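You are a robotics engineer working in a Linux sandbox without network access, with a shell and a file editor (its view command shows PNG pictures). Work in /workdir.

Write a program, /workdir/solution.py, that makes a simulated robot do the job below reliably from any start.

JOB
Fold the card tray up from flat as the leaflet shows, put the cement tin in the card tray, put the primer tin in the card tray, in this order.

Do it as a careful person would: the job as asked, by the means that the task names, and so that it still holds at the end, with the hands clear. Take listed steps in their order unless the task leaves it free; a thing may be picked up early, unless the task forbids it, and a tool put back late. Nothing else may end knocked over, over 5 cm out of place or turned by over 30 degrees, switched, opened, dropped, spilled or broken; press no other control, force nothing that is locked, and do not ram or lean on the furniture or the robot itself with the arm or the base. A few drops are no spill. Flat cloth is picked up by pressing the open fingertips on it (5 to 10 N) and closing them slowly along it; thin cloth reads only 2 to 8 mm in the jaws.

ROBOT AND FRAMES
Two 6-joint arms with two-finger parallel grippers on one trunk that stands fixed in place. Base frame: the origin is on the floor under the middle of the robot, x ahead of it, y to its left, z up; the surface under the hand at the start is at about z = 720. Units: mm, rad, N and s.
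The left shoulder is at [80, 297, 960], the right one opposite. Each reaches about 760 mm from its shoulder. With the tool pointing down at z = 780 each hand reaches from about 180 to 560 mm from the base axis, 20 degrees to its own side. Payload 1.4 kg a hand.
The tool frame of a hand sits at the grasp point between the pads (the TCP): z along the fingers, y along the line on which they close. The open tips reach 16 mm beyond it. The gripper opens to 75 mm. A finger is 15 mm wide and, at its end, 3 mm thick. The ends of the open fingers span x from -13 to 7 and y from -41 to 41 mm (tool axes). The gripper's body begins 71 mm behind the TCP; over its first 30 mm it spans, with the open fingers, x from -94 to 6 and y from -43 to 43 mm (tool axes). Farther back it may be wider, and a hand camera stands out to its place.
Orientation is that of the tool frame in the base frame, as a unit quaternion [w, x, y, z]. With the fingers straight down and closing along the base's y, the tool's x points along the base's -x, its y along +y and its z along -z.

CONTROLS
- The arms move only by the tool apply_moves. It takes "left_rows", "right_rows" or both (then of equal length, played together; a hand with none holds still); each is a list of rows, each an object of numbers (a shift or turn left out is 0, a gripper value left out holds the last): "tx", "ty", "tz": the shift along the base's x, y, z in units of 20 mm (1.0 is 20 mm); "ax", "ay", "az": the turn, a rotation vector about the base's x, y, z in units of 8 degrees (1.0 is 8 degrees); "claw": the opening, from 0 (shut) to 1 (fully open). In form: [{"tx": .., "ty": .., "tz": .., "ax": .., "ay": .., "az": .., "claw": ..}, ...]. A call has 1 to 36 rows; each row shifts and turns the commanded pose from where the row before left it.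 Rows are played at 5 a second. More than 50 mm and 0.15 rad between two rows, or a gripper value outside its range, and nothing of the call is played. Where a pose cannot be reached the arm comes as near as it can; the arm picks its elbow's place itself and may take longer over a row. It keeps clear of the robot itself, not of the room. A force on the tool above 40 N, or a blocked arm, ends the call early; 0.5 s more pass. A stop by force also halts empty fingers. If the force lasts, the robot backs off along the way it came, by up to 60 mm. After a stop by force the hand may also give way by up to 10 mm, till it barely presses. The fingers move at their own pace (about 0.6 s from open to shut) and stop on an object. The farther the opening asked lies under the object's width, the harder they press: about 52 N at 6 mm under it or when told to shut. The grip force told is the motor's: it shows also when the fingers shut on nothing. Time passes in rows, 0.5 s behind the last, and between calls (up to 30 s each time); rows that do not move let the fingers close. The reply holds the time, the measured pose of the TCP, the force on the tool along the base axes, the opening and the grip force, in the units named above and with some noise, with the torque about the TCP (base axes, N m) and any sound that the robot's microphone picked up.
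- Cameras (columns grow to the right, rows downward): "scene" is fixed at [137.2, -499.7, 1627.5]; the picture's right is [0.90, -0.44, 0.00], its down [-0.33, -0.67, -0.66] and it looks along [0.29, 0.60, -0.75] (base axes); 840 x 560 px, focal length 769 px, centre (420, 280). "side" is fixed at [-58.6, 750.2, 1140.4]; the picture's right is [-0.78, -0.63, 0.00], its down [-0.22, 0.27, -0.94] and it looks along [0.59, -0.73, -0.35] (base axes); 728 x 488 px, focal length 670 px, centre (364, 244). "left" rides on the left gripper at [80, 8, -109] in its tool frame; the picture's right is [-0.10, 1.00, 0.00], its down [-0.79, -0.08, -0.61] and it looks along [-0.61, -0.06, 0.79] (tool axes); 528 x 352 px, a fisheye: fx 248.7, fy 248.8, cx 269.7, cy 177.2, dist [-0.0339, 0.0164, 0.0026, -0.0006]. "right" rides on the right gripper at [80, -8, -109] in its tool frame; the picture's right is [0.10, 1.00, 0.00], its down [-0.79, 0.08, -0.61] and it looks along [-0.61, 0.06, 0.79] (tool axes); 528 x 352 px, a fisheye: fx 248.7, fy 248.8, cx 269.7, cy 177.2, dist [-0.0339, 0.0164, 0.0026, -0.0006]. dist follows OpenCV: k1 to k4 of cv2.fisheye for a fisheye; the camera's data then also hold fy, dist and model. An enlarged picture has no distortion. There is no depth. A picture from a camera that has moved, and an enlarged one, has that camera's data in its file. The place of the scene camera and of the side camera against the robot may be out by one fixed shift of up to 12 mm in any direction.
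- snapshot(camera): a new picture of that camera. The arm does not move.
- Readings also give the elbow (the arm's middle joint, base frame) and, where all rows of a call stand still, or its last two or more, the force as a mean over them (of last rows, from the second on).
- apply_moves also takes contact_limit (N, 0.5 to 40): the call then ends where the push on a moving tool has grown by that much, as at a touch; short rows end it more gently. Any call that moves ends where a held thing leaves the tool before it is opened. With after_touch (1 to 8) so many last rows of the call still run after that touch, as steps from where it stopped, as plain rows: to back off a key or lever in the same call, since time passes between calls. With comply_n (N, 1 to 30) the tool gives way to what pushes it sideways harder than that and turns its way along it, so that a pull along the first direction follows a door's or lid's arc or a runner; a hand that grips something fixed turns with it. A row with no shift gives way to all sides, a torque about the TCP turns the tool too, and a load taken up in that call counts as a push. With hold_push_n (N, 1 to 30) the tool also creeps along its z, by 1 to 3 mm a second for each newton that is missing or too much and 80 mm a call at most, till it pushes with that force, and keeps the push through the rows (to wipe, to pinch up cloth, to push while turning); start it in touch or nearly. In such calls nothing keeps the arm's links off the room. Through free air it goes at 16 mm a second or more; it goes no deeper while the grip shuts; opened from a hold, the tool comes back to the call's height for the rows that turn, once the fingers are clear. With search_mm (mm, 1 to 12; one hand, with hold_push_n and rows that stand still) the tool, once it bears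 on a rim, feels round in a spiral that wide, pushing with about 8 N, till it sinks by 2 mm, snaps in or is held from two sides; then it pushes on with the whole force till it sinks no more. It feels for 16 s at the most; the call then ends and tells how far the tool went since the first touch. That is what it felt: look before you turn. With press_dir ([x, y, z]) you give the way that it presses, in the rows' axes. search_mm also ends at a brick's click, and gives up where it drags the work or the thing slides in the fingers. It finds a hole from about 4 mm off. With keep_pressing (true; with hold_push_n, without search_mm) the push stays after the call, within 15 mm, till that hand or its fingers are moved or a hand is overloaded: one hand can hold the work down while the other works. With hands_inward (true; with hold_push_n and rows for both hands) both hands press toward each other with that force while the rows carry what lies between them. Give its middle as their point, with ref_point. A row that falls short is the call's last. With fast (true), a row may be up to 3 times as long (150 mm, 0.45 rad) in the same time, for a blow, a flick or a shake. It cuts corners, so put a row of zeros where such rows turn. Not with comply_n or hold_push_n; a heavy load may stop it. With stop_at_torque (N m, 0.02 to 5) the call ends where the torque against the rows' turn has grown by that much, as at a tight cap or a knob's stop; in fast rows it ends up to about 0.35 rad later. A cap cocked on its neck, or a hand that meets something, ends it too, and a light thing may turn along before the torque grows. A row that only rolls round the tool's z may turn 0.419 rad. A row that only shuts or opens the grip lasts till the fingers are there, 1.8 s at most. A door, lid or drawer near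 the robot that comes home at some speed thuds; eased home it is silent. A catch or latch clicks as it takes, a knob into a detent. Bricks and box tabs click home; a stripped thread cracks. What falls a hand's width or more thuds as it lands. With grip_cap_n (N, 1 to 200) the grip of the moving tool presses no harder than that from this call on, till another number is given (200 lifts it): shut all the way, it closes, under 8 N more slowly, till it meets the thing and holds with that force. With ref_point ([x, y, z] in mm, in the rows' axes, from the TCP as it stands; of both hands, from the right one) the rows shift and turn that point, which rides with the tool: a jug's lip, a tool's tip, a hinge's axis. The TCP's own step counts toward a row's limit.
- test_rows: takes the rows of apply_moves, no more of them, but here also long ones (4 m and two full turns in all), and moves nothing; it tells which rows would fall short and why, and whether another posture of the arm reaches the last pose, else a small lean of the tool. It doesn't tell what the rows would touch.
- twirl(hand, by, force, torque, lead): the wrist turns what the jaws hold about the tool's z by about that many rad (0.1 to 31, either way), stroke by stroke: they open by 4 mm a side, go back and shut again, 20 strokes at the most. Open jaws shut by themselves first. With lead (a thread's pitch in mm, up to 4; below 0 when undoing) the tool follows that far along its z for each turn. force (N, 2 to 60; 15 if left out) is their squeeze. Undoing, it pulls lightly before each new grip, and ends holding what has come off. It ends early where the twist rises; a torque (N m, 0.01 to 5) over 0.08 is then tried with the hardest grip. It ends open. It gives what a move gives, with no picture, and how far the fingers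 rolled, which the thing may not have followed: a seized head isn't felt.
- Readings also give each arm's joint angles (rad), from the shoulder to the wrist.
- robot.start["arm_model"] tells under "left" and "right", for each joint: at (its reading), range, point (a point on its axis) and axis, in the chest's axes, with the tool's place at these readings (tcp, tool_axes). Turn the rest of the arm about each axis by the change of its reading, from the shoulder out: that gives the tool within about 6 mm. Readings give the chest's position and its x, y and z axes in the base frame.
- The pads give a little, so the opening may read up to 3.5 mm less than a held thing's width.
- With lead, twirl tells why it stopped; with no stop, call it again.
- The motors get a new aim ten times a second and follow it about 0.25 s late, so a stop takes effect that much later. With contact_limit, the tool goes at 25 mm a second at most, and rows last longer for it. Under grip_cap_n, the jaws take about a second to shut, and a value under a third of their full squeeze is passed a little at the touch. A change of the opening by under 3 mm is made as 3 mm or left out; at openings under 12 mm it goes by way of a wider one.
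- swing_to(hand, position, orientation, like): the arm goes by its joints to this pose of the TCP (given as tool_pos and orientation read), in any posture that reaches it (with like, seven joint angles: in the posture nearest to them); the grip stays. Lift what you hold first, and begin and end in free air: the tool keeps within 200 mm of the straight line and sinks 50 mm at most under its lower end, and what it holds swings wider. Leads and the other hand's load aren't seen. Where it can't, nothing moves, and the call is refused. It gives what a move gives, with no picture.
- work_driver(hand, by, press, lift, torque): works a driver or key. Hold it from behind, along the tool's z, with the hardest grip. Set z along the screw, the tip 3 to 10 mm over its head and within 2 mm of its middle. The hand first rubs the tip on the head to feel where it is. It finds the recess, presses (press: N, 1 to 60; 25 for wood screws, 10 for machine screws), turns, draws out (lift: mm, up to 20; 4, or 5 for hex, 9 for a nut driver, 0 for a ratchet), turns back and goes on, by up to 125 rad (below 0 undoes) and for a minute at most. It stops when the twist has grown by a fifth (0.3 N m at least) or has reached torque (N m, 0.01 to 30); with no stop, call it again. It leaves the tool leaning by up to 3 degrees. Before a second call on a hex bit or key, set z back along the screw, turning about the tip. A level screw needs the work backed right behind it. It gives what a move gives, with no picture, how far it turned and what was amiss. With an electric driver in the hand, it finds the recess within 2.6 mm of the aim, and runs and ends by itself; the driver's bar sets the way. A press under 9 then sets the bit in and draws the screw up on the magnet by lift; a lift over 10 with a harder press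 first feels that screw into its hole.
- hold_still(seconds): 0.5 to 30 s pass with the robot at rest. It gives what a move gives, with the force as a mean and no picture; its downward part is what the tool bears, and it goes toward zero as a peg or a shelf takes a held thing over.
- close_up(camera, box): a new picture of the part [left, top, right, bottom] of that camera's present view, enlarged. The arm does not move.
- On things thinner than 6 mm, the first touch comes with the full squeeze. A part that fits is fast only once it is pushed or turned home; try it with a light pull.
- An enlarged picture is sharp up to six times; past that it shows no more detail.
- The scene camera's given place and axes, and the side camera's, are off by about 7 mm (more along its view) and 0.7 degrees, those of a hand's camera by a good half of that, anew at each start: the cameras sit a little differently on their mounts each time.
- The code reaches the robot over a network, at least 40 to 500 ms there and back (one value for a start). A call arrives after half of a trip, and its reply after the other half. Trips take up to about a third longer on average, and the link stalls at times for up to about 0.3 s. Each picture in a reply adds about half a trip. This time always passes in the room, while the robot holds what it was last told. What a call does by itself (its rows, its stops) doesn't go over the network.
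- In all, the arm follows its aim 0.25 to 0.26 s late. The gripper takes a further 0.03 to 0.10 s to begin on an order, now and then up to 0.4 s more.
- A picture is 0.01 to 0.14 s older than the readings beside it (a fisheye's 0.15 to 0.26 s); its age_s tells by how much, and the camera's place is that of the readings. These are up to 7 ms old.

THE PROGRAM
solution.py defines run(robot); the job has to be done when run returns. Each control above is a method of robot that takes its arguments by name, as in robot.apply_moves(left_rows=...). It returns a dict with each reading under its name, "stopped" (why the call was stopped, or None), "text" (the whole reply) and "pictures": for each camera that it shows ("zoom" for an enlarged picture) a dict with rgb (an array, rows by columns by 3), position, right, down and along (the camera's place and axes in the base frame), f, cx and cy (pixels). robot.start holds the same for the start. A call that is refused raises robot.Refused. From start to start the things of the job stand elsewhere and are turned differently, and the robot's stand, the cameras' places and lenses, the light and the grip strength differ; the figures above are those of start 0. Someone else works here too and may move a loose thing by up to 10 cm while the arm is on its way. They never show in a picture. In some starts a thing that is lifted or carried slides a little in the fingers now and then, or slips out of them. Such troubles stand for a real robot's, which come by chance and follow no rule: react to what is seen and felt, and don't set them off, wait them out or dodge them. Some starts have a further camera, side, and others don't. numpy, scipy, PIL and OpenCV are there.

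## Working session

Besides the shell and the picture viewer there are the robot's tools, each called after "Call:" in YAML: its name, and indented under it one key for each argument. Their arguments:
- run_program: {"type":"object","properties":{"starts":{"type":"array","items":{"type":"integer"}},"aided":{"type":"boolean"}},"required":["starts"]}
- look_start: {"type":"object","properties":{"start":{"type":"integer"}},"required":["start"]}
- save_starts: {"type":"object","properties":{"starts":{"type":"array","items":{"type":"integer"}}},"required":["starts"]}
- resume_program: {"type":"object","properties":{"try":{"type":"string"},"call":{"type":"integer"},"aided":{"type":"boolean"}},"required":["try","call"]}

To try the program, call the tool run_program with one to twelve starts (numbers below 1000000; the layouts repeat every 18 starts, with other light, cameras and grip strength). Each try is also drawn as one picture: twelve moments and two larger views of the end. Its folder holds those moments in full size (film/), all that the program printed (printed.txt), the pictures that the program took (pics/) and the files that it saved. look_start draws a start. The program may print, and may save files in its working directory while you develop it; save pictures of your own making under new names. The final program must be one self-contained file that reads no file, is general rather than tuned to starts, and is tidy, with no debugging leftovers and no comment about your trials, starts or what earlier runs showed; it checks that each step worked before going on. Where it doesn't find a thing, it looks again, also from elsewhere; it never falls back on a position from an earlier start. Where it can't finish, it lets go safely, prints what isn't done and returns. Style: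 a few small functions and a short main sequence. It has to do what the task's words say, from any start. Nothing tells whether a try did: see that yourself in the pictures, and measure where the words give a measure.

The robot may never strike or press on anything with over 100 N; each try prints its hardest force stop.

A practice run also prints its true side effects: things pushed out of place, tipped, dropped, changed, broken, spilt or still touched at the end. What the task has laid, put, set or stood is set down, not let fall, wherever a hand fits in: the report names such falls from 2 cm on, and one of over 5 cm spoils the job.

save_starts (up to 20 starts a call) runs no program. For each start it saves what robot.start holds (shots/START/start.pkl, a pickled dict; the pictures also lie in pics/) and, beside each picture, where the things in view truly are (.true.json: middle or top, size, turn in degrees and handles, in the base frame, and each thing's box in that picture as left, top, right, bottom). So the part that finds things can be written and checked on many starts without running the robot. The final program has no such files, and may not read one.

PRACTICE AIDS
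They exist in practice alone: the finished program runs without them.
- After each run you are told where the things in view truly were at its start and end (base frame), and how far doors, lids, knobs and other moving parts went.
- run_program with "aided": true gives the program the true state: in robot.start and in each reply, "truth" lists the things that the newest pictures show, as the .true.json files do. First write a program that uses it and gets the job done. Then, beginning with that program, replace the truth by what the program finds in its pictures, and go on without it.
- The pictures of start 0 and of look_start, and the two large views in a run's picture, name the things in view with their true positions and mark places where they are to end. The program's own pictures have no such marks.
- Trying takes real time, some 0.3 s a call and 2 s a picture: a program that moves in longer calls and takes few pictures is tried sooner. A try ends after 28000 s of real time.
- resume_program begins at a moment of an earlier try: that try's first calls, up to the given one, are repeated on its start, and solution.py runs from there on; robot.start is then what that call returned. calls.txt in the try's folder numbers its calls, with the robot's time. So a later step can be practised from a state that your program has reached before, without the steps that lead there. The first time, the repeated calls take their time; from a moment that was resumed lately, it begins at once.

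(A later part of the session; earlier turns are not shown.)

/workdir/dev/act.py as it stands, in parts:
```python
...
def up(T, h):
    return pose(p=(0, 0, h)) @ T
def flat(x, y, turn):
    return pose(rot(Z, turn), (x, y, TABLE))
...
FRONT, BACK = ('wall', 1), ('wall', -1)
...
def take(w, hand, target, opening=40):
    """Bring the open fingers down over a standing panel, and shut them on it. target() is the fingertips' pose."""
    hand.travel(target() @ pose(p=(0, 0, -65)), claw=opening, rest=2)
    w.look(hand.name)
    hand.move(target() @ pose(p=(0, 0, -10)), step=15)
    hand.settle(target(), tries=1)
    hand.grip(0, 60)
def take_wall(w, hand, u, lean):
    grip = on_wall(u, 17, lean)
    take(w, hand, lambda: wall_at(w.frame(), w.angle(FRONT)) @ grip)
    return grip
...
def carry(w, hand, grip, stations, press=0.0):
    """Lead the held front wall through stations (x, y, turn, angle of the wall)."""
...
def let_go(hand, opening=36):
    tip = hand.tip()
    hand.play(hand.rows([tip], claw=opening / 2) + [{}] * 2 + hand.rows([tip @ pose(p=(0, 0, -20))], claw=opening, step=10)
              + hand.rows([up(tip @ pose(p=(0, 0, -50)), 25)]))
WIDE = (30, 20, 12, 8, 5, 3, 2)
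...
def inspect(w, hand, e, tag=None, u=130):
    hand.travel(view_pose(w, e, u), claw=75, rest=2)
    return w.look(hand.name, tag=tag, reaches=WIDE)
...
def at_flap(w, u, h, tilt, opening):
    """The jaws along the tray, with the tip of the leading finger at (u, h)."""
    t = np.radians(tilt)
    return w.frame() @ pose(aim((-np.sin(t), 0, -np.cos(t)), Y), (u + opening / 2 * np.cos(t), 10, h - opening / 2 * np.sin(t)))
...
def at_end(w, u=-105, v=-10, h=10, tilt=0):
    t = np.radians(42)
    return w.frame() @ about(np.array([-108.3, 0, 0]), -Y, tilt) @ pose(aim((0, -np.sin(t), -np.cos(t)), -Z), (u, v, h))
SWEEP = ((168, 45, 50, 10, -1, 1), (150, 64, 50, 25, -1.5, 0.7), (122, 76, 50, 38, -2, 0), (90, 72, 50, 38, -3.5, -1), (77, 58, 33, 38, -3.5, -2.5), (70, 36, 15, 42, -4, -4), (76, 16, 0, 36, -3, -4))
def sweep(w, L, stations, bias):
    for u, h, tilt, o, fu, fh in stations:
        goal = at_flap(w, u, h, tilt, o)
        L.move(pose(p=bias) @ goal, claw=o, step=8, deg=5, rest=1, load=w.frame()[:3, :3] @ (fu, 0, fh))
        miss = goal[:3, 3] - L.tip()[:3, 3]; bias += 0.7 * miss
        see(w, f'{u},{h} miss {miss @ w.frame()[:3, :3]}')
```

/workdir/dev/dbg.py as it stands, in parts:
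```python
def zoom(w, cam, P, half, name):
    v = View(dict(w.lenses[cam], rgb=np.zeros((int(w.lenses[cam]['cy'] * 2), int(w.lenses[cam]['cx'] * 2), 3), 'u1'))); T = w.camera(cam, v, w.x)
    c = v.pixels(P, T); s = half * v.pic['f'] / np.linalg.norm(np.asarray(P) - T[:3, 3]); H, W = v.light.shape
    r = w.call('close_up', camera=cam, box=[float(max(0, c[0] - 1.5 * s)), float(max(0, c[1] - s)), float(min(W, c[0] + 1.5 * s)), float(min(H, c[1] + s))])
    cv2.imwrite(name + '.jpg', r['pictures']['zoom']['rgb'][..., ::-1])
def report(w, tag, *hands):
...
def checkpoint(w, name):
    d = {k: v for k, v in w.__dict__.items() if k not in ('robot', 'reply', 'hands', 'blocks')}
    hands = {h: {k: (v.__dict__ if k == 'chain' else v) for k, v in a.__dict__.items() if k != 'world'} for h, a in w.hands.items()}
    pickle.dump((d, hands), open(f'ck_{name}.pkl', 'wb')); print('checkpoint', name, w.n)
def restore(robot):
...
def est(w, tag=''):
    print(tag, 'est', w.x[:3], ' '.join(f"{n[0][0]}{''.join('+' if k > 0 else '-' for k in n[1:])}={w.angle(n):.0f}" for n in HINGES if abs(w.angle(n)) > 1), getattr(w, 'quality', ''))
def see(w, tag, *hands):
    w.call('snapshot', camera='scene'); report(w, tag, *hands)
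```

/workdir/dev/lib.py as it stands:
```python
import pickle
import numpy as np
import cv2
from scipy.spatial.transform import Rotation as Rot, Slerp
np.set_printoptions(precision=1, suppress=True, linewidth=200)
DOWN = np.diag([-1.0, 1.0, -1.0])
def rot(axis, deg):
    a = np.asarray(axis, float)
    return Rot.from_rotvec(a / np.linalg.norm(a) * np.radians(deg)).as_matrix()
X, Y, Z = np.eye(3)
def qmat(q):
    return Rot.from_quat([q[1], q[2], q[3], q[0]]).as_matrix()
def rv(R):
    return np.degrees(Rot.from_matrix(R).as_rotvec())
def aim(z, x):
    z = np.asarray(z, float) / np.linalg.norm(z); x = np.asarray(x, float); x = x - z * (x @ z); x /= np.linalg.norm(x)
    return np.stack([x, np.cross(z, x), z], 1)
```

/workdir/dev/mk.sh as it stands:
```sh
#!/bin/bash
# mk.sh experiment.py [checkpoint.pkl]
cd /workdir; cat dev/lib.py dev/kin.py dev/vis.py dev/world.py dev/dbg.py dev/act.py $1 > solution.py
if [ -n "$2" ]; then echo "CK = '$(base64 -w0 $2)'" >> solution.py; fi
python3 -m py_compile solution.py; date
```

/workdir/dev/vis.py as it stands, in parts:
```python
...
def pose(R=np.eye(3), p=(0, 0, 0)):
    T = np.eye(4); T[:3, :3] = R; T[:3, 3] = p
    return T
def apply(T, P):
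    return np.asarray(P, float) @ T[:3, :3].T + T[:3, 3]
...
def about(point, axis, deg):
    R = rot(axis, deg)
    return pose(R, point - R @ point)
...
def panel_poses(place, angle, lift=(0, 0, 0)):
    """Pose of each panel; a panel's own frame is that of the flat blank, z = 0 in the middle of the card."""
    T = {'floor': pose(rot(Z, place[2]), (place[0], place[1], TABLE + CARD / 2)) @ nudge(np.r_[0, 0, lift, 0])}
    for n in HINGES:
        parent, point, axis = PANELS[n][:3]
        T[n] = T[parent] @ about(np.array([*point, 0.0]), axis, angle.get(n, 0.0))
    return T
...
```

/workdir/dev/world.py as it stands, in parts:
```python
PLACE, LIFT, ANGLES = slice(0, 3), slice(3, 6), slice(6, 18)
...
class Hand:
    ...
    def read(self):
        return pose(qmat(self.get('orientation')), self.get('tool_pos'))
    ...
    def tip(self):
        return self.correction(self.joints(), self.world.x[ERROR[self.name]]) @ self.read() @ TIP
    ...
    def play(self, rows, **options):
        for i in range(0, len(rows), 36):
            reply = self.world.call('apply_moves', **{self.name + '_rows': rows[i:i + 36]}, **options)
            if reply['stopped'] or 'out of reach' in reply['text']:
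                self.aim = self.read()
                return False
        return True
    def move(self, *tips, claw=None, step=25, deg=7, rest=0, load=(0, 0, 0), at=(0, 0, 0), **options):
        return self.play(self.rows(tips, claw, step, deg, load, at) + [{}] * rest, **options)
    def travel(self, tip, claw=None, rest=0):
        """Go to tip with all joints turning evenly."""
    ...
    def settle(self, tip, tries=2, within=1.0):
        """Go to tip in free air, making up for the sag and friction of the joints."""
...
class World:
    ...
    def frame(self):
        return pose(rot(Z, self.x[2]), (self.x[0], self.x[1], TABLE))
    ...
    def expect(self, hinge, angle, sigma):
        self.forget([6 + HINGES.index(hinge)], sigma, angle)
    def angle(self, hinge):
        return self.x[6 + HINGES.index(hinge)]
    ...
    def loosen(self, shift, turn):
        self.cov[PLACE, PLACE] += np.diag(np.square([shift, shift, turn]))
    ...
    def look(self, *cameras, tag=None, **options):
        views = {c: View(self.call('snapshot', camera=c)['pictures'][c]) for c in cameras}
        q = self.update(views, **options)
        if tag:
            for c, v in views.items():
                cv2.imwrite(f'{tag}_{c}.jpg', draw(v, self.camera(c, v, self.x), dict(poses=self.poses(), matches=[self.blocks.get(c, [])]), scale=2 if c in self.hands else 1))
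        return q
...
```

Call:
resume_program:
  try: "031_start17"
  call: 127
  aided: true

```text
start 17: the program ran to its end; ended at 265 s after 18 calls; force stops 0; side effects: sales tray left front ear is still touched; sales tray left back ear is still touched; picture: runs/032_start17/film.png
truly, at the start (base frame, mm): card tray middle [421.0, 262.0, 721.0], turned -91.0 degrees; cement tin middle [475.0, -132.0, 764.0], turned 69.0 degrees; card tray inside top [425.0, 262.0, 723.0], turned -91.0 degrees; primer tin middle [382.0, -96.0, 764.0], turned 69.0 degrees; blue t-shirt middle [463.0, -406.0, 765.0], its own corners (two of the hem, then the upper outer ends) [[563.0, -450.0, 722.0], [530.0, -431.0, 721.0], [560.0, -366.0, 750.0], [560.0, -381.0, 724.0]], the middle of its top edge [405.0, -384.0, 798.0], 12% lying open; card tray front wall middle [345.0, 263.0, 721.0], turned to -0.0 degrees (shut 90.0, open 0.0); card tray right front ear middle [345.0, 136.0, 721.0], turned to 0.0 degrees (shut 90.0, open 0.0); card tray right outer wall middle [419.0, 129.0, 721.0], turned to 0.0 degrees (shut 90.0, open 0.0); card tray right wall top middle [418.0, 102.0, 721.0], turned to -0.0 degrees (shut 90.0, open 0.0); card tray left front ear middle [349.0, 390.0, 721.0], turned to 0.0 degrees (shut 90.0, open 0.0); card tray right inner wall middle [418.0, 75.0, 721.0], turned to -0.0 degrees (shut 90.0, open 0.0); card tray back wall middle [497.0, 260.0, 721.0], turned to -0.0 degrees (shut 90.0, open 0.0); card tray right back ear middle [493.0, 133.0, 721.0], turned to 0.0 degrees (shut 90.0, open 0.0); card tray left outer wall middle [423.0, 394.0, 721.0], turned to 0.0 degrees (shut 90.0, open 0.0); card tray left wall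 top middle [424.0, 421.0, 721.0], turned to -0.0 degrees (shut 90.0, open 0.0); card tray left back ear middle [497.0, 387.0, 721.0], turned to 0.0 degrees (shut 90.0, open 0.0)
truly, at the end (base frame, mm): card tray middle [404.0, 220.0, 722.0], turned 106.0 degrees; cement tin middle [475.0, -132.0, 764.0], turned 69.0 degrees; card tray inside top [401.0, 219.0, 723.0], turned 106.0 degrees; primer tin middle [382.0, -96.0, 764.0], turned 69.0 degrees; card tray left back ear middle [407.0, 111.0, 743.0], turned to 88.2 degrees (shut 90.0, open 0.0); card tray left outer wall middle [442.0, 93.0, 722.0], turned to -0.0 degrees (shut 90.0, open 0.0); card tray left front ear middle [469.0, 129.0, 749.0], turned to 88.1 degrees (shut 90.0, open 0.0); card tray left wall top middle [450.0, 67.0, 722.0], turned to 0.2 degrees (shut 90.0, open 0.0); card tray left inner wall middle [457.0, 41.0, 722.0], turned to 0.2 degrees (shut 90.0, open 0.0); card tray right front ear middle [409.0, 336.0, 749.0], turned to 75.8 degrees (shut 90.0, open 0.0); card tray right back ear middle [346.0, 316.0, 743.0], turned to 80.7 degrees (shut 90.0, open 0.0); card tray right outer wall middle [367.0, 347.0, 722.0], turned to 1.0 degrees (shut 90.0, open 0.0); card tray back wall middle [356.0, 206.0, 746.0], turned to 92.4 degrees (shut 90.0, open 0.0); card tray front wall middle [460.0, 236.0, 745.0], turned to 74.4 degrees (shut 90.0, open 0.0); card tray right wall top middle [359.0, 373.0, 722.0], turned to 0.1 degrees (shut 90.0, open 0.0); card tray right inner wall middle [352.0, 399.0, 723.0], turned to 0.1 degrees (shut 90.0, open 0.0)
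truly, parts that move: card tray front wall turns from 90 (shut) to 0 (open) degrees: -0 at the start, -0 to 82.2 on the way, 74.4 at the end; card tray right front ear turns from 90 (shut) to 0 (open) degrees: 0 at the start, 0 to 76.7 on the way, 75.8 at the end; card tray right outer wall turns from 90 (shut) to 0 (open) degrees: 0 at the start, 0 to 1 on the way, 1 at the end; card tray right wall top turns from 90 (shut) to 0 (open) degrees: -0 at the start, -0 to 0.1 on the way, 0.1 at the end; card tray left front ear turns from 90 (shut) to 0 (open) degrees: 0 at the start, 0 to 88.1 on the way, 88.1 at the end; card tray right inner wall turns from 90 (shut) to 0 (open) degrees: -0 at the start, -0 to 0.1 on the way, 0.1 at the end; card tray back wall turns from 90 (shut) to 0 (open) degrees: -0 at the start, -0 to 92.8 on the way, 92.4 at the end; card tray right back ear turns from 90 (shut) to 0 (open) degrees: 0 at the start, 0 to 84 on the way, 80.7 at the end
o22 [404 220 722] 106.0 t0 bw=92 fw=82 lbe=78 lfe=80 rbe=82 rfe=75 | l [78.9  4.1 38.6] z[-43.   2. -37.] F[ 0.  0. 20.] o21.3
o15 [404 220 722] 106.0 t0 bw=92 fw=75 lbe=78 lfe=80 rbe=82 rfe=75 | l [79.4  5.1 37.4] z[-44.   2. -37.] F[-2.  1. 22.] o15.3
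 est [407.5 225.6 106. ] w+=91 w-=81 e++=83 e+-=79 e-+=80 e--=83 {'right': (123, 217)}
 est [407.2 224.8 106. ] w+=91 w-=80 e++=83 e+-=79 e-+=80 e--=83 {'right': (138, 216)}
clamped [404 220 722] 106.0 t0 bw=92 fw=74 lbe=87 lfe=87 rbe=83 rfe=75 | r [-106.3  -12.2   11.8] z[  0. -38. -43.] F[-1. -0.  1.] o2.1
left off [404 220 722] 106.0 t0 bw=92 fw=74 lbe=88 lfe=88 rbe=80 rfe=75 | r [-106.1  -12.2   11.8] z[  0. -38. -43.] F[-0.  0.  0.] o2.1
checkpoint clamped 144
```

```bash
cd /workdir
cat > dev/e21.py <<'EOF'
def run(robot):
    w = restore(robot); L, R = w.hands['left'], w.hands['right']
    grip = pose(aim(Y, -X), (70, -51.5 - 17, 0))
    def at(angle): return panel_poses(w.x[PLACE], {BACK: angle})[BACK] @ grip
    w.expect(BACK, 75, 3)
    L.move(up(L.tip(), 50))
    take(w, L, lambda: at(75)); report(w, 'held', L)
    R.grip(0, 25); see(w, 'light', R)
    L.move(at(75), load=(0, 0, -6), step=8)
    for a in (85, 95, 100):
        L.move(at(a), load=(0, 0, -10), deg=4, step=8, rest=2); see(w, f'a{a}', L, R)
    R.grip(0, 60); L.move(at(92), rest=1); let_go(L); see(w, 'off', R)
    w.expect(BACK, 91, 3); w.loosen(2, 2)
    inspect(w, L, 1, 'L0'); est(w); checkpoint(w, 'up')
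    zoom(w, 'left', apply(w.frame(), (-100, 0, 20)), 70, 'z2')
EOF
dev/mk.sh dev/e21.py runs/032_start17/ck_clamped.pkl
```

```text
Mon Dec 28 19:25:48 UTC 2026
```

Call:
resume_program:
  try: "032_start17"
  call: 144
  aided: true

```text
start 17: the program crashed; ended at 287 s after 22 calls; force stops 0; side effects: sales tray is still touched; sales tray left front ear is still touched; sales tray left back ear is still touched; sales tray left side is still touched; picture: runs/033_start17/film.png
truly, at the start (base frame, mm): card tray middle [421.0, 262.0, 721.0], turned -91.0 degrees; cement tin middle [475.0, -132.0, 764.0], turned 69.0 degrees; card tray inside top [425.0, 262.0, 723.0], turned -91.0 degrees; primer tin middle [382.0, -96.0, 764.0], turned 69.0 degrees; blue t-shirt middle [463.0, -406.0, 765.0], its own corners (two of the hem, then the upper outer ends) [[563.0, -450.0, 722.0], [530.0, -431.0, 721.0], [560.0, -366.0, 750.0], [560.0, -381.0, 724.0]], the middle of its top edge [405.0, -384.0, 798.0], 12% lying open; card tray front wall middle [345.0, 263.0, 721.0], turned to -0.0 degrees (shut 90.0, open 0.0); card tray right front ear middle [345.0, 136.0, 721.0], turned to 0.0 degrees (shut 90.0, open 0.0); card tray right outer wall middle [419.0, 129.0, 721.0], turned to 0.0 degrees (shut 90.0, open 0.0); card tray right wall top middle [418.0, 102.0, 721.0], turned to -0.0 degrees (shut 90.0, open 0.0); card tray left front ear middle [349.0, 390.0, 721.0], turned to 0.0 degrees (shut 90.0, open 0.0); card tray right inner wall middle [418.0, 75.0, 721.0], turned to -0.0 degrees (shut 90.0, open 0.0); card tray back wall middle [497.0, 260.0, 721.0], turned to -0.0 degrees (shut 90.0, open 0.0); card tray right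 back ear middle [493.0, 133.0, 721.0], turned to 0.0 degrees (shut 90.0, open 0.0); card tray left outer wall middle [423.0, 394.0, 721.0], turned to 0.0 degrees (shut 90.0, open 0.0); card tray left wall top middle [424.0, 421.0, 721.0], turned to -0.0 degrees (shut 90.0, open 0.0); card tray left back ear middle [497.0, 387.0, 721.0], turned to 0.0 degrees (shut 90.0, open 0.0)
truly, at the end (base frame, mm): card tray middle [403.0, 217.0, 723.0], turned 106.0 degrees; cement tin middle [475.0, -132.0, 764.0], turned 69.0 degrees; card tray inside top [399.0, 216.0, 724.0], turned 106.0 degrees; primer tin middle [382.0, -96.0, 764.0], turned 69.0 degrees; card tray left back ear middle [405.0, 108.0, 744.0], turned to 89.4 degrees (shut 90.0, open 0.0); card tray left outer wall middle [441.0, 90.0, 723.0], turned to 0.5 degrees (shut 90.0, open 0.0); card tray left front ear middle [460.0, 124.0, 745.0], turned to 89.5 degrees (shut 90.0, open 0.0); card tray left wall top middle [448.0, 64.0, 723.0], turned to 0.2 degrees (shut 90.0, open 0.0); card tray left inner wall middle [456.0, 38.0, 724.0], turned to 0.2 degrees (shut 90.0, open 0.0); card tray right front ear middle [400.0, 331.0, 745.0], turned to 75.8 degrees (shut 90.0, open 0.0); card tray right back ear middle [345.0, 313.0, 744.0], turned to 80.7 degrees (shut 90.0, open 0.0); card tray right outer wall middle [366.0, 344.0, 723.0], turned to 0.6 degrees (shut 90.0, open 0.0); card tray right wall top middle [358.0, 371.0, 723.0], turned to 0.1 degrees (shut 90.0, open 0.0); card tray back wall middle [354.0, 203.0, 746.0], turned to 92.3 degrees (shut 90.0, open 0.0); card tray front wall middle [452.0, 231.0, 748.0], turned to 91.7 degrees (shut 90.0, open 0.0); card tray right inner wall middle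 [351.0, 396.0, 723.0], turned to 0.1 degrees (shut 90.0, open 0.0)
truly, parts that move: card tray front wall turns from 90 (shut) to 0 (open) degrees: -0 at the start, -0 to 92.1 on the way, 91.7 at the end; card tray right front ear turns from 90 (shut) to 0 (open) degrees: 0 at the start, 0 to 76.1 on the way, 75.8 at the end; card tray right outer wall turns from 90 (shut) to 0 (open) degrees: 0 at the start, 0 to 1 on the way, 0.6 at the end; card tray right wall top turns from 90 (shut) to 0 (open) degrees: -0 at the start, -0 to 0.1 on the way, 0.1 at the end; card tray left front ear turns from 90 (shut) to 0 (open) degrees: 0 at the start, 0 to 89.6 on the way, 89.5 at the end; card tray right inner wall turns from 90 (shut) to 0 (open) degrees: -0 at the start, -0 to 0.1 on the way, 0.1 at the end; card tray back wall turns from 90 (shut) to 0 (open) degrees: -0 at the start, -0 to 92.8 on the way, 92.3 at the end; card tray right back ear turns from 90 (shut) to 0 (open) degrees: 0 at the start, 0 to 83.1 on the way, 80.7 at the end
held [404 219 722] 107.0 t0 bw=92 fw=74 lbe=89 lfe=89 rbe=80 rfe=75 | l [ 70.2 -53.3  15.6] z[ -0.  15. -55.] F[ 0.  1. -0.] o2.1
light [404 219 722] 107.0 t0 bw=92 fw=74 lbe=89 lfe=89 rbe=80 rfe=75 | r [-105.6  -12.    12. ] z[  0. -39. -42.] F[1. 1. 1.] o2.6
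a85 [402 218 723] 107.0 t1 bw=92 fw=80 lbe=89 lfe=89 rbe=80 rfe=75 | l [ 71.  -49.7  16.1] z[ -1.   7. -57.] F[4. 2. 9.] o2.3 | r [-105.4   -9.7   10. ] z[  0. -38. -43.] F[ 0. -0.  0.] o2.6
a95 [401 218 724] 107.0 t2 bw=92 fw=88 lbe=89 lfe=89 rbe=80 rfe=75 | l [ 70.8 -46.8  19.2] z[ -0.  -4. -57.] F[ 3.  2. 11.] o2.6 | r [-106.1   -7.6    8.9] z[  0. -38. -43.] F[1. 0. 0.] o2.6
a100 [401 218 724] 107.0 t3 bw=92 fw=92 lbe=89 lfe=89 rbe=80 rfe=75 | l [ 71.1 -45.1  19.3] z[ -0.  -8. -57.] F[ 3.  2. 13.] o2.6 | r [-106.    -7.8    8.9] z[  0. -38. -43.] F[ 1. -0.  0.] o2.6
off [403 217 723] 106.0 t1 bw=92 fw=91 lbe=89 lfe=89 rbe=80 rfe=75 | r [-107.4   -7.4    7.8] z[  0. -38. -43.] F[-1. -1.  0.] o2.1
 est [407.5 223.4 106.3] w+=91 w-=93 e++=83 e+-=79 e-+=80 e--=83 {'left': (85, 164)}
checkpoint up 165
Traceback (most recent call last):
  File "solution.py", line 650, in run
    zoom(w, 'left', apply(w.frame(), (-100, 0, 20)), 70, 'z2')
    ~~~~^^^^^^^^^^^^^^^^^^^^^^^^^^^^^^^^^^^^^^^^^^^^^^^^^^^^^^
  File "solution.py", line 462, in zoom
    r = w.call('close_up', camera=cam, box=[float(max(0, c[0] - 1.5 * s)), float(max(0, c[1] - s)), float(min(W, c[0] + 1.5 * s)), float(min(H, c[1] + s))])
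  File "solution.py", line 368, in call
    reply = getattr(self.robot, control)(**arguments)
Refused: -79.6464680890339 is not a number from 0 to 352
```

```bash
cd /workdir
cat > dev/e22.py <<'EOF'
def run(robot):
    w = restore(robot); L, R = w.hands['left'], w.hands['right']
    grip = np.linalg.inv(w.frame()) @ R.tip()
    def tilt(a, press): R.move(w.frame() @ about(np.array([-108.3, 0, 0]), -Y, a) @ grip, step=8, deg=4, rest=1, load=(0, 0, -press))
    L.travel(at_flap(w, 250, 70, 50, 0), claw=0)
    tilt(11, 2); see(w, 'tilted', R)
    L.move(at_flap(w, 222, 12, 50, 0), step=12); L.settle(at_flap(w, 183, 10, 50, 0), tries=1); L.move(at_flap(w, 178, 24, 50, 0), step=8)
    tilt(0, 3); tilt(-2, 10); see(w, 'under', L, R); checkpoint(w, 'under')
    bias = np.zeros(3)
    sweep(w, L, SWEEP, bias); report(w, 'down', L, R); checkpoint(w, 'down')
    for o in (26, 20, 15, 11):
        L.move(pose(p=bias) @ at_flap(w, 111 - o, 14, 0, o), claw=o, step=5, rest=3, load=(0, 0, -3)); see(w, 'closed', L)
    L.grip(0, 30); see(w, 'shut', L)
    let_go(L, 30); see(w, 'open', L, R)
EOF
dev/mk.sh dev/e22.py runs/033_start17/ck_up.pkl
```

```text
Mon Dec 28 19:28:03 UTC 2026
```

Call:
resume_program:
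  try: "033_start17"
  call: 165
  aided: true

```text
start 17: the program ran to its end; ended at 325 s after 36 calls; force stops 0; side effects: sales tray is still touched; sales tray left front ear is still touched; sales tray left back ear is still touched; picture: runs/034_start17/film.png
truly, at the start (base frame, mm): card tray middle [421.0, 262.0, 721.0], turned -91.0 degrees; cement tin middle [475.0, -132.0, 764.0], turned 69.0 degrees; card tray inside top [425.0, 262.0, 723.0], turned -91.0 degrees; primer tin middle [382.0, -96.0, 764.0], turned 69.0 degrees; blue t-shirt middle [463.0, -406.0, 765.0], its own corners (two of the hem, then the upper outer ends) [[563.0, -450.0, 722.0], [530.0, -431.0, 721.0], [560.0, -366.0, 750.0], [560.0, -381.0, 724.0]], the middle of its top edge [405.0, -384.0, 798.0], 12% lying open; card tray front wall middle [345.0, 263.0, 721.0], turned to -0.0 degrees (shut 90.0, open 0.0); card tray right front ear middle [345.0, 136.0, 721.0], turned to 0.0 degrees (shut 90.0, open 0.0); card tray right outer wall middle [419.0, 129.0, 721.0], turned to 0.0 degrees (shut 90.0, open 0.0); card tray right wall top middle [418.0, 102.0, 721.0], turned to -0.0 degrees (shut 90.0, open 0.0); card tray left front ear middle [349.0, 390.0, 721.0], turned to 0.0 degrees (shut 90.0, open 0.0); card tray right inner wall middle [418.0, 75.0, 721.0], turned to -0.0 degrees (shut 90.0, open 0.0); card tray back wall middle [497.0, 260.0, 721.0], turned to -0.0 degrees (shut 90.0, open 0.0); card tray right back ear middle [493.0, 133.0, 721.0], turned to 0.0 degrees (shut 90.0, open 0.0); card tray left outer wall middle [423.0, 394.0, 721.0], turned to 0.0 degrees (shut 90.0, open 0.0); card tray left wall top middle [424.0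, 421.0, 721.0], turned to -0.0 degrees (shut 90.0, open 0.0); card tray left back ear middle [497.0, 387.0, 721.0], turned to 0.0 degrees (shut 90.0, open 0.0)
truly, at the end (base frame, mm): card tray middle [403.0, 217.0, 721.0], turned 107.0 degrees; cement tin middle [475.0, -132.0, 764.0], turned 69.0 degrees; card tray inside top [399.0, 216.0, 723.0], turned 107.0 degrees; primer tin middle [382.0, -96.0, 764.0], turned 69.0 degrees; card tray left back ear middle [406.0, 109.0, 743.0], turned to 90.1 degrees (shut 90.0, open 0.0); card tray left front ear middle [461.0, 125.0, 744.0], turned to 90.1 degrees (shut 90.0, open 0.0); card tray left outer wall middle [441.0, 91.0, 722.0], turned to 1.1 degrees (shut 90.0, open 0.0); card tray left wall top middle [449.0, 64.0, 722.0], turned to 0.2 degrees (shut 90.0, open 0.0); card tray left inner wall middle [456.0, 39.0, 723.0], turned to 0.2 degrees (shut 90.0, open 0.0); card tray right back ear middle [341.0, 319.0, 743.0], turned to 63.1 degrees (shut 90.0, open 0.0); card tray right front ear middle [400.0, 338.0, 744.0], turned to 59.5 degrees (shut 90.0, open 0.0); card tray right inner wall middle [355.0, 380.0, 748.0], turned to 0.1 degrees (shut 90.0, open 0.0); card tray right outer wall middle [365.0, 344.0, 722.0], turned to 0.1 degrees (shut 90.0, open 0.0); card tray right wall top middle [358.0, 369.0, 725.0], turned to 63.4 degrees (shut 90.0, open 0.0); card tray back wall middle [355.0, 203.0, 746.0], turned to 92.1 degrees (shut 90.0, open 0.0); card tray front wall middle [452.0, 232.0, 746.0], turned to 91.6 degrees (shut 90.0, open 0.0)
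truly, parts that move: card tray front wall turns from 90 (shut) to 0 (open) degrees: -0 at the start, -0 to 92.1 on the way, 91.6 at the end; card tray right front ear turns from 90 (shut) to 0 (open) degrees: 0 at the start, 0 to 77.4 on the way, 59.5 at the end; card tray right outer wall turns from 90 (shut) to 0 (open) degrees: 0 at the start, 0 to 9 on the way, 0.1 at the end; card tray right wall top turns from 90 (shut) to 0 (open) degrees: -0 at the start, -0 to 126.1 on the way, 63.4 at the end; card tray left front ear turns from 90 (shut) to 0 (open) degrees: 0 at the start, 0 to 90.6 on the way, 90.1 at the end; card tray right inner wall turns from 90 (shut) to 0 (open) degrees: -0 at the start, -0 to 13.6 on the way, 0.1 at the end; card tray back wall turns from 90 (shut) to 0 (open) degrees: -0 at the start, -0 to 92.8 on the way, 92.1 at the end; card tray right back ear turns from 90 (shut) to 0 (open) degrees: 0 at the start, 0 to 81.7 on the way, 63.1 at the end
tilted [403 216 741] 107.0 t10 bw=92 fw=91 lbe=89 lfe=89 low=9 rbe=80 rfe=75 | r [-108.6   -9.8    7.8] z[  9. -38. -42.] F[2. 2. 4.] o2.1
under [403 218 723] 106.0 t1 bw=92 fw=91 lbe=90 lfe=90 rbe=81 rfe=76 riw=13 row=7 rwt=23 | l [180.    8.   22.5] z[-43.  -0. -37.] F[ 2.  2. -2.] o0.0 | r [-105.7   -7.1    3.5] z[  0. -36. -44.] F[ 1. -0. 11.] o2.1
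checkpoint under 175
168,45 miss [-2.8  2.4  6.8] [403 218 725] 107.0 t2 bw=92 fw=91 lbe=90 lfe=90 rbe=81 rfe=77 riw=12 row=9 rwt=43
150,64 miss [ 3.3  0.7 -5.8] [403 218 722] 107.0 t0 bw=91 fw=91 lbe=90 lfe=90 rbe=81 rfe=77 riw=7 row=8 rwt=67
122,76 miss [ 2.1 -2.2 -2. ] [403 218 721] 107.0 t0 bw=91 fw=91 lbe=90 lfe=90 rbe=81 rfe=76 riw=9 row=7 rwt=90
90,72 miss [ 2.9 -1.3 -1.5] [403 217 721] 107.0 t0 bw=92 fw=91 lbe=90 lfe=90 rbe=81 rfe=77 riw=8 row=7 rwt=126
77,58 miss [ 6.8 -0.4 -0.4] [403 217 721] 107.0 t0 bw=92 fw=91 lbe=90 lfe=90 rbe=80 rfe=76 rwt=63
70,36 miss [6.  0.2 1.6] [403 217 721] 107.0 t0 bw=92 fw=91 lbe=90 lfe=90 rbe=73 rfe=76 rwt=63
76,16 miss [ 2.9  2.9 -0.5] [403 217 721] 107.0 t0 bw=92 fw=91 lbe=90 lfe=90 rbe=70 rfe=70 rwt=63
down [403 217 721] 107.0 t0 bw=92 fw=91 lbe=90 lfe=90 rbe=70 rfe=70 rwt=63 | l [91.1  7.1 16.5] z[ -3.  -1. -57.] F[-6. -0.  2.] o35.9 | r [-105.8   -7.1    3.5] z[  0. -37. -44.] F[ 0. -0.  9.] o2.1
checkpoint down 189
closed [403 217 721] 107.0 t0 bw=92 fw=91 lbe=90 lfe=90 rbe=58 rfe=60 rwt=63 | l [107.8   8.   13. ] z[ -0.  -1. -57.] F[ 1. -1. -0.] o25.7
closed [403 217 721] 107.0 t0 bw=92 fw=91 lbe=90 lfe=90 rbe=56 rfe=60 rwt=63 | l [111.4   9.6  11.8] z[ -0.  -0. -57.] F[ 1.  0. -0.] o19.8
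closed [403 217 721] 107.0 t0 bw=92 fw=91 lbe=90 lfe=90 rbe=56 rfe=59 rwt=63 | l [114.4   9.2  11.8] z[  0.  -0. -57.] F[-1. -1.  0.] o14.8
closed [403 218 721] 107.0 t0 bw=92 fw=91 lbe=90 lfe=90 rbe=56 rfe=59 rwt=63 | l [116.3   9.7  11.4] z[  0.  -0. -57.] F[ 1.  0. -0.] o10.9
shut [403 218 721] 107.0 t0 bw=92 fw=91 lbe=90 lfe=90 rbe=61 rfe=59 rwt=63 | l [118.    9.8  11.4] z[  0.  -0. -57.] F[ 0. -1. -0.] o0.0
open [403 217 721] 107.0 t0 bw=92 fw=91 lbe=90 lfe=90 rbe=63 rfe=59 rwt=63 | l [116.5   8.7  86.4] z[  1.  -0. -57.] F[-0. -0. -2.] o29.9 | r [-105.8   -7.     3.4] z[  0. -37. -44.] F[-0. -1. 10.] o2.1
```

```bash
cd /workdir
cat >> dev/act.py <<'EOF'
def tip_tray(w, R, grip, tilt, press):
    R.move(w.frame() @ about(np.array([-108.3, 0, 0]), -Y, tilt) @ grip, step=8, deg=4, rest=1, load=(0, 0, -press))
def straighten(w, L, R, s):
    wall = ('wall', s)
    grip = pose(aim(-s * Y, -X), (50, s * (51.5 + 17), 0))
    def at(angle): return panel_poses(w.x[PLACE], {wall: angle})[wall] @ grip
    take(w, L, lambda: at(w.angle(wall)))
    R.grip(0, 25)
    L.move(at(w.angle(wall)), load=(0, 0, -6), step=8)
    L.move(at(90), at(100), load=(0, 0, -10), deg=3, step=8, rest=3); see(w, 'straight', L, R)
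    R.grip(0, 60); L.move(at(92), rest=1); let_go(L)
    w.expect(wall, 91, 3); w.loosen(2, 1)
EOF
cat > dev/e23.py <<'EOF'
def run(robot):
    w = restore(robot); L, R = w.hands['left'], w.hands['right']
    g = take_wall(w, L, 60, 0); carry(w, L, g, [(410, 270, 110, 80)], 1); w.loosen(4, 3)
    R.travel(at_end(w, h=90), claw=45, rest=2); w.look('right', tag='R0', reaches=WIDE); est(w)
    R.move(at_end(w, h=60), rest=2); w.look('right', tag='R1'); est(w)
    R.move(at_end(w, -107, -12, h=22), step=12); R.settle(at_end(w, -106, -12), tries=1); R.grip(0, 60)
    let_go(L); see(w, 'clamped', R)
    grip = np.linalg.inv(w.frame()) @ R.tip()
    L.travel(at_flap(w, 250, 70, 50, 0), claw=0)
    tip_tray(w, R, grip, 11, 2)
    L.move(at_flap(w, 222, 12, 50, 0), step=12); L.settle(at_flap(w, 183, 10, 50, 0), tries=1); L.move(at_flap(w, 178, 24, 50, 0), step=8)
    tip_tray(w, R, grip, 0, 3); tip_tray(w, R, grip, -3, 8); see(w, 'under', L, R); checkpoint(w, 'under')
    sweep(w, L, SWEEP[:5], np.zeros(3))
    L.move(at_flap(w, 100, 74, 50, 38), at_flap(w, 135, 76, 50, 38), at_flap(w, 175, 80, 50, 25), at_flap(w, 185, 130, 40, 25), step=12, rest=1); see(w, 'eased', L, R)
    tip_tray(w, R, grip, 0, 2)
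    w.expect(('outer', 1), 48, 8); w.expect(('top', 1), 28, 10); w.expect(('inner', 1), 3, 8); w.loosen(3, 2); checkpoint(w, 'raised')
    straighten(w, L, R, -1); straighten(w, L, R, 1); see(w, 'both', R); checkpoint(w, 'both')
EOF
dev/mk.sh dev/e23.py runs/026_start17/ck_ears.pkl
```

```text
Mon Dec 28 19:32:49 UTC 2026
```

Call:
resume_program:
  try: "026_start17"
  call: 109
  aided: true

```text
start 17: the program ran to its end; ended at 318 s after 65 calls; force stops 0; side effects: sales tray is still touched; sales tray left front ear is still touched; sales tray left back ear is still touched; picture: runs/035_start17/film.png
truly, at the start (base frame, mm): card tray middle [421.0, 262.0, 721.0], turned -91.0 degrees; cement tin middle [475.0, -132.0, 764.0], turned 69.0 degrees; card tray inside top [425.0, 262.0, 723.0], turned -91.0 degrees; primer tin middle [382.0, -96.0, 764.0], turned 69.0 degrees; blue t-shirt middle [463.0, -406.0, 765.0], its own corners (two of the hem, then the upper outer ends) [[563.0, -450.0, 722.0], [530.0, -431.0, 721.0], [560.0, -366.0, 750.0], [560.0, -381.0, 724.0]], the middle of its top edge [405.0, -384.0, 798.0], 12% lying open; card tray front wall middle [345.0, 263.0, 721.0], turned to -0.0 degrees (shut 90.0, open 0.0); card tray right front ear middle [345.0, 136.0, 721.0], turned to 0.0 degrees (shut 90.0, open 0.0); card tray right outer wall middle [419.0, 129.0, 721.0], turned to 0.0 degrees (shut 90.0, open 0.0); card tray right wall top middle [418.0, 102.0, 721.0], turned to -0.0 degrees (shut 90.0, open 0.0); card tray left front ear middle [349.0, 390.0, 721.0], turned to 0.0 degrees (shut 90.0, open 0.0); card tray right inner wall middle [418.0, 75.0, 721.0], turned to -0.0 degrees (shut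 90.0, open 0.0); card tray back wall middle [497.0, 260.0, 721.0], turned to -0.0 degrees (shut 90.0, open 0.0); card tray right back ear middle [493.0, 133.0, 721.0], turned to 0.0 degrees (shut 90.0, open 0.0); card tray left outer wall middle [423.0, 394.0, 721.0], turned to 0.0 degrees (shut 90.0, open 0.0); card tray left wall top middle [424.0, 421.0, 721.0], turned to -0.0 degrees (shut 90.0, open 0.0); card tray left back ear middle [497.0, 387.0, 721.0], turned to 0.0 degrees (shut 90.0, open 0.0)
truly, at the end (base frame, mm): card tray middle [409.0, 261.0, 722.0], turned 110.0 degrees; cement tin middle [475.0, -132.0, 764.0], turned 69.0 degrees; card tray inside top [406.0, 260.0, 723.0], turned 110.0 degrees; primer tin middle [382.0, -96.0, 764.0], turned 69.0 degrees; card tray left front ear middle [471.0, 172.0, 743.0], turned to 90.3 degrees (shut 90.0, open 0.0); card tray left outer wall middle [454.0, 136.0, 722.0], turned to 1.0 degrees (shut 90.0, open 0.0); card tray left back ear middle [406.0, 149.0, 751.0], turned to 90.0 degrees (shut 90.0, open 0.0); card tray left wall top middle [463.0, 111.0, 722.0], turned to 0.0 degrees (shut 90.0, open 0.0); card tray left inner wall middle [472.0, 86.0, 723.0], turned to 0.0 degrees (shut 90.0, open 0.0); card tray front wall middle [457.0, 278.0, 746.0], turned to 92.2 degrees (shut 90.0, open 0.0); card tray back wall middle [351.0, 241.0, 744.0], turned to 65.6 degrees (shut 90.0, open 0.0); card tray right inner wall middle [359.0, 402.0, 785.0], turned to 1.5 degrees (shut 90.0, open 0.0); card tray right back ear middle [334.0, 350.0, 751.0], turned to 80.6 degrees (shut 90.0, open 0.0); card tray right front ear middle [401.0, 371.0, 743.0], turned to 87.7 degrees (shut 90.0, open 0.0);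 card tray right wall top middle [362.0, 395.0, 760.0], turned to 27.3 degrees (shut 90.0, open 0.0); card tray right outer wall middle [367.0, 379.0, 739.0], turned to 46.5 degrees (shut 90.0, open 0.0)
truly, parts that move: card tray front wall turns from 90 (shut) to 0 (open) degrees: -0 at the start, -0 to 92.7 on the way, 92.2 at the end; card tray right front ear turns from 90 (shut) to 0 (open) degrees: 0 at the start, 0 to 107.7 on the way, 87.7 at the end; card tray right outer wall turns from 90 (shut) to 0 (open) degrees: 0 at the start, 0 to 94.7 on the way, 46.5 at the end; card tray right wall top turns from 90 (shut) to 0 (open) degrees: -0 at the start, -0 to 58.7 on the way, 27.3 at the end; card tray left front ear turns from 90 (shut) to 0 (open) degrees: 0 at the start, 0 to 92.8 on the way, 90.3 at the end; card tray right inner wall turns from 90 (shut) to 0 (open) degrees: -0 at the start, -0 to 11.3 on the way, 1.5 at the end; card tray back wall turns from 90 (shut) to 0 (open) degrees: -0 at the start, -0 to 78.8 on the way, 65.6 at the end; card tray right back ear turns from 90 (shut) to 0 (open) degrees: 0 at the start, 0 to 117.8 on the way, 80.6 at the end
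.  1.] o2.1
under [413 264 722] 109.0 t0 bw=78 fw=74 lbe=91 lfe=91 rbe=80 rfe=76 riw=7 row=20 rwt=8 | l [178.4   8.8  22.4] z[-44.  -0. -37.] F[ 0.  2. -1.] o0.0 | r [-102.3  -12.7    6.3] z[ -1. -38. -43.] F[-1.  0.  8.] o2.1
checkpoint under 135
168,45 miss [ 2.7 -0.5  0. ] [412 264 722] 109.0 t0 bw=78 fw=74 lbe=92 lfe=91 rbe=80 rfe=76 riw=7 row=34 rwt=9
150,64 miss [ 0.6 -1.4 -0.1] [412 263 722] 110.0 t0 bw=78 fw=74 lbe=93 lfe=92 rbe=80 rfe=76 riw=5 row=53 rwt=6
122,76 miss [ 1.3 -0.6 -0.6] [412 263 722] 110.0 t0 bw=78 fw=74 lbe=93 lfe=92 rbe=85 rfe=84 riw=5 row=76 rwt=6
90,72 miss [ 0.1  0.5 -1.1] [412 263 722] 110.0 t0 bw=78 fw=74 lbe=93 lfe=92 rbe=110 rfe=105 riw=11 row=94 rwt=15
77,58 miss [ 3.5  0.9 -0.4] [412 262 722] 110.0 t0 bw=78 fw=74 lbe=93 lfe=92 rbe=117 rfe=107 riw=10 row=94 rwt=58
eased [412 262 721] 110.0 t0 bw=78 fw=74 lbe=93 lfe=92 rbe=80 rfe=76 row=49 rwt=27 | l [193.6   7.3 120.6] z[-37.  -0. -44.] F[ 0.  1. -1.] o37.7 | r [-102.6  -13.1    6.2] z[ -2. -38. -43.] F[-1. -3.  7.] o2.1
checkpoint raised 148
straight [407 261 722] 111.0 t1 bw=66 fw=92 lbe=91 lfe=91 rbe=80 rfe=87 row=46 rwt=27 | l [ 52.  -43.9  17.2] z[ -0.  -8. -57.] F[ 5.  3. 13.] o3.1 | r [-104.    -9.2    4.7] z[ -0. -38. -43.] F[-0.  0.  3.] o2.6
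  NOTE left hand out of reach, approached as far as the arm can: row 3 (row 3: the arm would meet the other arm; short by 8.0 mm and 0.017 rad)
  NOTE left hand out of reach, approached as far as the arm can: row 1 (row 1: the arm would meet the other arm; short by 14.0 mm and 0.017 rad)
  NOTE left hand out of reach, approached as far as the arm can: row 1 (row 1: the arm would meet the other arm; short by 14.0 mm and 0.017 rad)
  NOTE left hand out of reach, approached as far as the arm can: row 1 (row 1: the arm would meet the other arm; short by 7.0 mm and 0.0 rad)
  NOTE left hand out of reach, approached as far as the arm can: row 1 (row 1: the arm would meet the other arm; short by 8.0 mm and 0.017 rad)
straight [409 261 721] 110.0 t0 bw=65 fw=92 lbe=90 lfe=90 rbe=80 rfe=87 row=46 rwt=27 | l [ 45.5 -16.4  87.3] z[  0.  -4. -57.] F[ 1.  1. -0.] o0.0 | r [-103.7   -9.6    4.3] z[  0. -38. -43.] F[-0. -1.  3.] o2.3
  NOTE left hand out of reach, approached as far as the arm can: row 1 (row 1: the arm would meet the other arm; short by 22.0 mm and 0.035 rad)
both [409 261 722] 110.0 t0 bw=65 fw=92 lbe=90 lfe=90 rbe=80 rfe=87 row=46 rwt=27 | r [-103.8   -9.7    4.3] z[  0. -38. -43.] F[-0. -1.  3.] o2.1
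checkpoint both 174
```

```bash
cd /workdir; head -8 runs/035_start17/printed.txt | cut -c1-220; ls runs/035_start17
sed -i 's/grip = pose(aim(-s \* Y, -X), (50, s \* (51.5 + 17), 0))/grip = pose(aim(-s * Y, -X), (50 if s < 0 else 78, s * (51.5 + 17), 0))/' dev/act.py
cat > dev/e24.py <<'EOF'
def run(robot):
    w = restore(robot); L, R = w.hands['left'], w.hands['right']
    w.expect(FRONT, 66, 3); L.aim = L.read()
    L.move(up(L.tip(), 20), claw=40)
    straighten(w, L, R, 1); see(w, 'both', R); checkpoint(w, 'both')
EOF
dev/mk.sh dev/e24.py runs/035_start17/ck_both.pkl
```

```text
 est [411.7 268.9 109.9] w+=78 w-=76 e++=82 e+-=79 e-+=80 e--=83 {'right': (138, 222)}
 est [411.9 269.1 109.6] w+=78 w-=76 e++=82 e+-=78 e-+=80 e--=83 {'right': (141, 222)}
clamped [409 263 722] 109.0 t0 bw=78 fw=74 lbe=89 lfe=89 rbe=80 rfe=76 | r [-105.4  -12.9    9.4] z[  0. -38. -43.] F[-3. -2.  1.] o2.1
under [413 264 722] 109.0 t0 bw=78 fw=74 lbe=91 lfe=91 rbe=80 rfe=76 riw=7 row=20 rwt=8 | l [178.4   8.8  22.4] z[-44.  -0. -37.] F[ 0.  2. -1.] o0.0 | r [-102.3  -12.7    6.3] z[ -1. -38. -43.] F[-1.  0.  8.] o2.1
checkpoint under 135
168,45 miss [ 2.7 -0.5  0. ] [412 264 722] 109.0 t0 bw=78 fw=74 lbe=92 lfe=91 rbe=80 rfe=76 riw=7 row=34 rwt=9
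150,64 miss [ 0.6 -1.4 -0.1] [412 263 722] 110.0 t0 bw=78 fw=74 lbe=93 lfe=92 rbe=80 rfe=76 riw=5 row=53 rwt=6
122,76 miss [ 1.3 -0.6 -0.6] [412 263 722] 110.0 t0 bw=78 fw=74 lbe=93 lfe=92 rbe=85 rfe=84 riw=5 row=76 rwt=6
R0_right.jpg
R1_right.jpg
calls.txt
ck_both.pkl
ck_raised.pkl
ck_under.pkl
film
film.png
log.txt
pics
printed.txt
solution.py
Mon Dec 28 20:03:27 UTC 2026
```

Call:
resume_program:
  try: "035_start17"
  call: 174
  aided: true

```text
start 17: the program ran to its end; ended at 339 s after 15 calls; force stops 0; side effects: sales tray left front ear is still touched; sales tray left back ear is still touched; picture: runs/036_start17/film.png
truly, at the start (base frame, mm): card tray middle [421.0, 262.0, 721.0], turned -91.0 degrees; cement tin middle [475.0, -132.0, 764.0], turned 69.0 degrees; card tray inside top [425.0, 262.0, 723.0], turned -91.0 degrees; primer tin middle [382.0, -96.0, 764.0], turned 69.0 degrees; blue t-shirt middle [463.0, -406.0, 765.0], its own corners (two of the hem, then the upper outer ends) [[563.0, -450.0, 722.0], [530.0, -431.0, 721.0], [560.0, -366.0, 750.0], [560.0, -381.0, 724.0]], the middle of its top edge [405.0, -384.0, 798.0], 12% lying open; card tray front wall middle [345.0, 263.0, 721.0], turned to -0.0 degrees (shut 90.0, open 0.0); card tray right front ear middle [345.0, 136.0, 721.0], turned to 0.0 degrees (shut 90.0, open 0.0); card tray right outer wall middle [419.0, 129.0, 721.0], turned to 0.0 degrees (shut 90.0, open 0.0); card tray right wall top middle [418.0, 102.0, 721.0], turned to -0.0 degrees (shut 90.0, open 0.0); card tray left front ear middle [349.0, 390.0, 721.0], turned to 0.0 degrees (shut 90.0, open 0.0); card tray right inner wall middle [418.0, 75.0, 721.0], turned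 to -0.0 degrees (shut 90.0, open 0.0); card tray back wall middle [497.0, 260.0, 721.0], turned to -0.0 degrees (shut 90.0, open 0.0); card tray right back ear middle [493.0, 133.0, 721.0], turned to 0.0 degrees (shut 90.0, open 0.0); card tray left outer wall middle [423.0, 394.0, 721.0], turned to 0.0 degrees (shut 90.0, open 0.0); card tray left wall top middle [424.0, 421.0, 721.0], turned to -0.0 degrees (shut 90.0, open 0.0); card tray left back ear middle [497.0, 387.0, 721.0], turned to 0.0 degrees (shut 90.0, open 0.0)
truly, at the end (base frame, mm): card tray middle [411.0, 263.0, 722.0], turned 109.0 degrees; cement tin middle [475.0, -132.0, 764.0], turned 69.0 degrees; card tray inside top [407.0, 261.0, 724.0], turned 109.0 degrees; primer tin middle [382.0, -96.0, 764.0], turned 69.0 degrees; card tray left back ear middle [419.0, 154.0, 745.0], turned to 90.1 degrees (shut 90.0, open 0.0); card tray left front ear middle [473.0, 173.0, 745.0], turned to 90.1 degrees (shut 90.0, open 0.0); card tray left outer wall middle [455.0, 138.0, 723.0], turned to 0.5 degrees (shut 90.0, open 0.0); card tray left wall top middle [464.0, 112.0, 723.0], turned to 0.0 degrees (shut 90.0, open 0.0); card tray left inner wall middle [473.0, 87.0, 724.0], turned to 0.0 degrees (shut 90.0, open 0.0); card tray right back ear middle [344.0, 360.0, 744.0], turned to 65.6 degrees (shut 90.0, open 0.0); card tray back wall middle [363.0, 246.0, 746.0], turned to 91.8 degrees (shut 90.0, open 0.0); card tray front wall middle [459.0, 280.0, 746.0], turned to 91.8 degrees (shut 90.0, open 0.0); card tray right front ear middle [402.0, 376.0, 744.0], turned to 76.4 degrees (shut 90.0, open 0.0); card tray right outer wall middle [367.0, 388.0, 723.0], turned to 3.1 degrees (shut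 90.0, open 0.0); card tray right wall top middle [358.0, 413.0, 726.0], turned to 27.1 degrees (shut 90.0, open 0.0); card tray right inner wall middle [351.0, 434.0, 739.0], turned to 1.4 degrees (shut 90.0, open 0.0)
truly, parts that move: card tray front wall turns from 90 (shut) to 0 (open) degrees: -0 at the start, -0 to 92.7 on the way, 91.8 at the end; card tray right front ear turns from 90 (shut) to 0 (open) degrees: 0 at the start, 0 to 107.7 on the way, 76.4 at the end; card tray right outer wall turns from 90 (shut) to 0 (open) degrees: 0 at the start, 0 to 94.7 on the way, 3.1 at the end; card tray right wall top turns from 90 (shut) to 0 (open) degrees: -0 at the start, -0 to 58.7 on the way, 27.1 at the end; card tray left front ear turns from 90 (shut) to 0 (open) degrees: 0 at the start, 0 to 92.8 on the way, 90.1 at the end; card tray right inner wall turns from 90 (shut) to 0 (open) degrees: -0 at the start, -0 to 11.3 on the way, 1.4 at the end; card tray back wall turns from 90 (shut) to 0 (open) degrees: -0 at the start, -0 to 92.8 on the way, 91.8 at the end; card tray right back ear turns from 90 (shut) to 0 (open) degrees: 0 at the start, 0 to 117.8 on the way, 65.6 at the end
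straight [411 262 723] 109.0 t2 bw=92 fw=92 lbe=90 lfe=90 rbe=65 rfe=76 rwt=27 | l [79.  47.2 20.6] z[  1.   9. -57.] F[-7. -2. 12.] o3.1 | r [-104.9  -10.4    5. ] z[ -1. -38. -43.] F[-1. -0.  4.] o2.6
both [411 263 722] 109.0 t0 bw=91 fw=91 lbe=90 lfe=90 rbe=65 rfe=76 row=3 rwt=27 | r [-105.1  -11.3    5.5] z[ -1. -38. -43.] F[-1. -1.  0.] o2.1
checkpoint both 189
```

```bash
cd /workdir
cat > dev/e25.py <<'EOF'
def run(robot):
    w = restore(robot); L, R = w.hands['left'], w.hands['right']
    L.move(at_flap(w, 78, 30, 20, 36), at_flap(w, 88, 42, 38, 36), step=6, deg=4, rest=2, load=w.frame()[:3, :3] @ (2, 0, 0)); see(w, 'tilt', L)
    for cap in (20, 40, 60):
        L.move(at_flap(w, 94, 42, 38, 19), claw=0, step=5, rest=5, grip_cap_n=cap, load=(0, 0, -cap / 3)); see(w, f'cap{cap}', L)
        if cap == 20: zoom(w, 'right', apply(w.frame(), (100, 0, 30)), 60, 'z0'); zoom(w, 'side', apply(w.frame(), (100, 0, 30)), 70, 'z1')
    L.play([{}] * 20); see(w, 'wait', L)
    for k in range(3):
        for t in (28, 44, 28, 44):
            L.move(at_flap(w, 94, 42, t, 19), deg=6, load=(0, 0, -20))
        see(w, 'rock', L)
    for t, o in ((20, 14), (10, 12), (0, 9)):
        L.move(at_flap(w, 101 - 12 * np.sin(np.radians(t)), 36, t, o), deg=4, rest=2, load=(0, 0, -15)); see(w, f't{t}', L)
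EOF
dev/mk.sh dev/e25.py runs/028_start17/ck_down.pkl
```

```text
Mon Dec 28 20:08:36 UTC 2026
```

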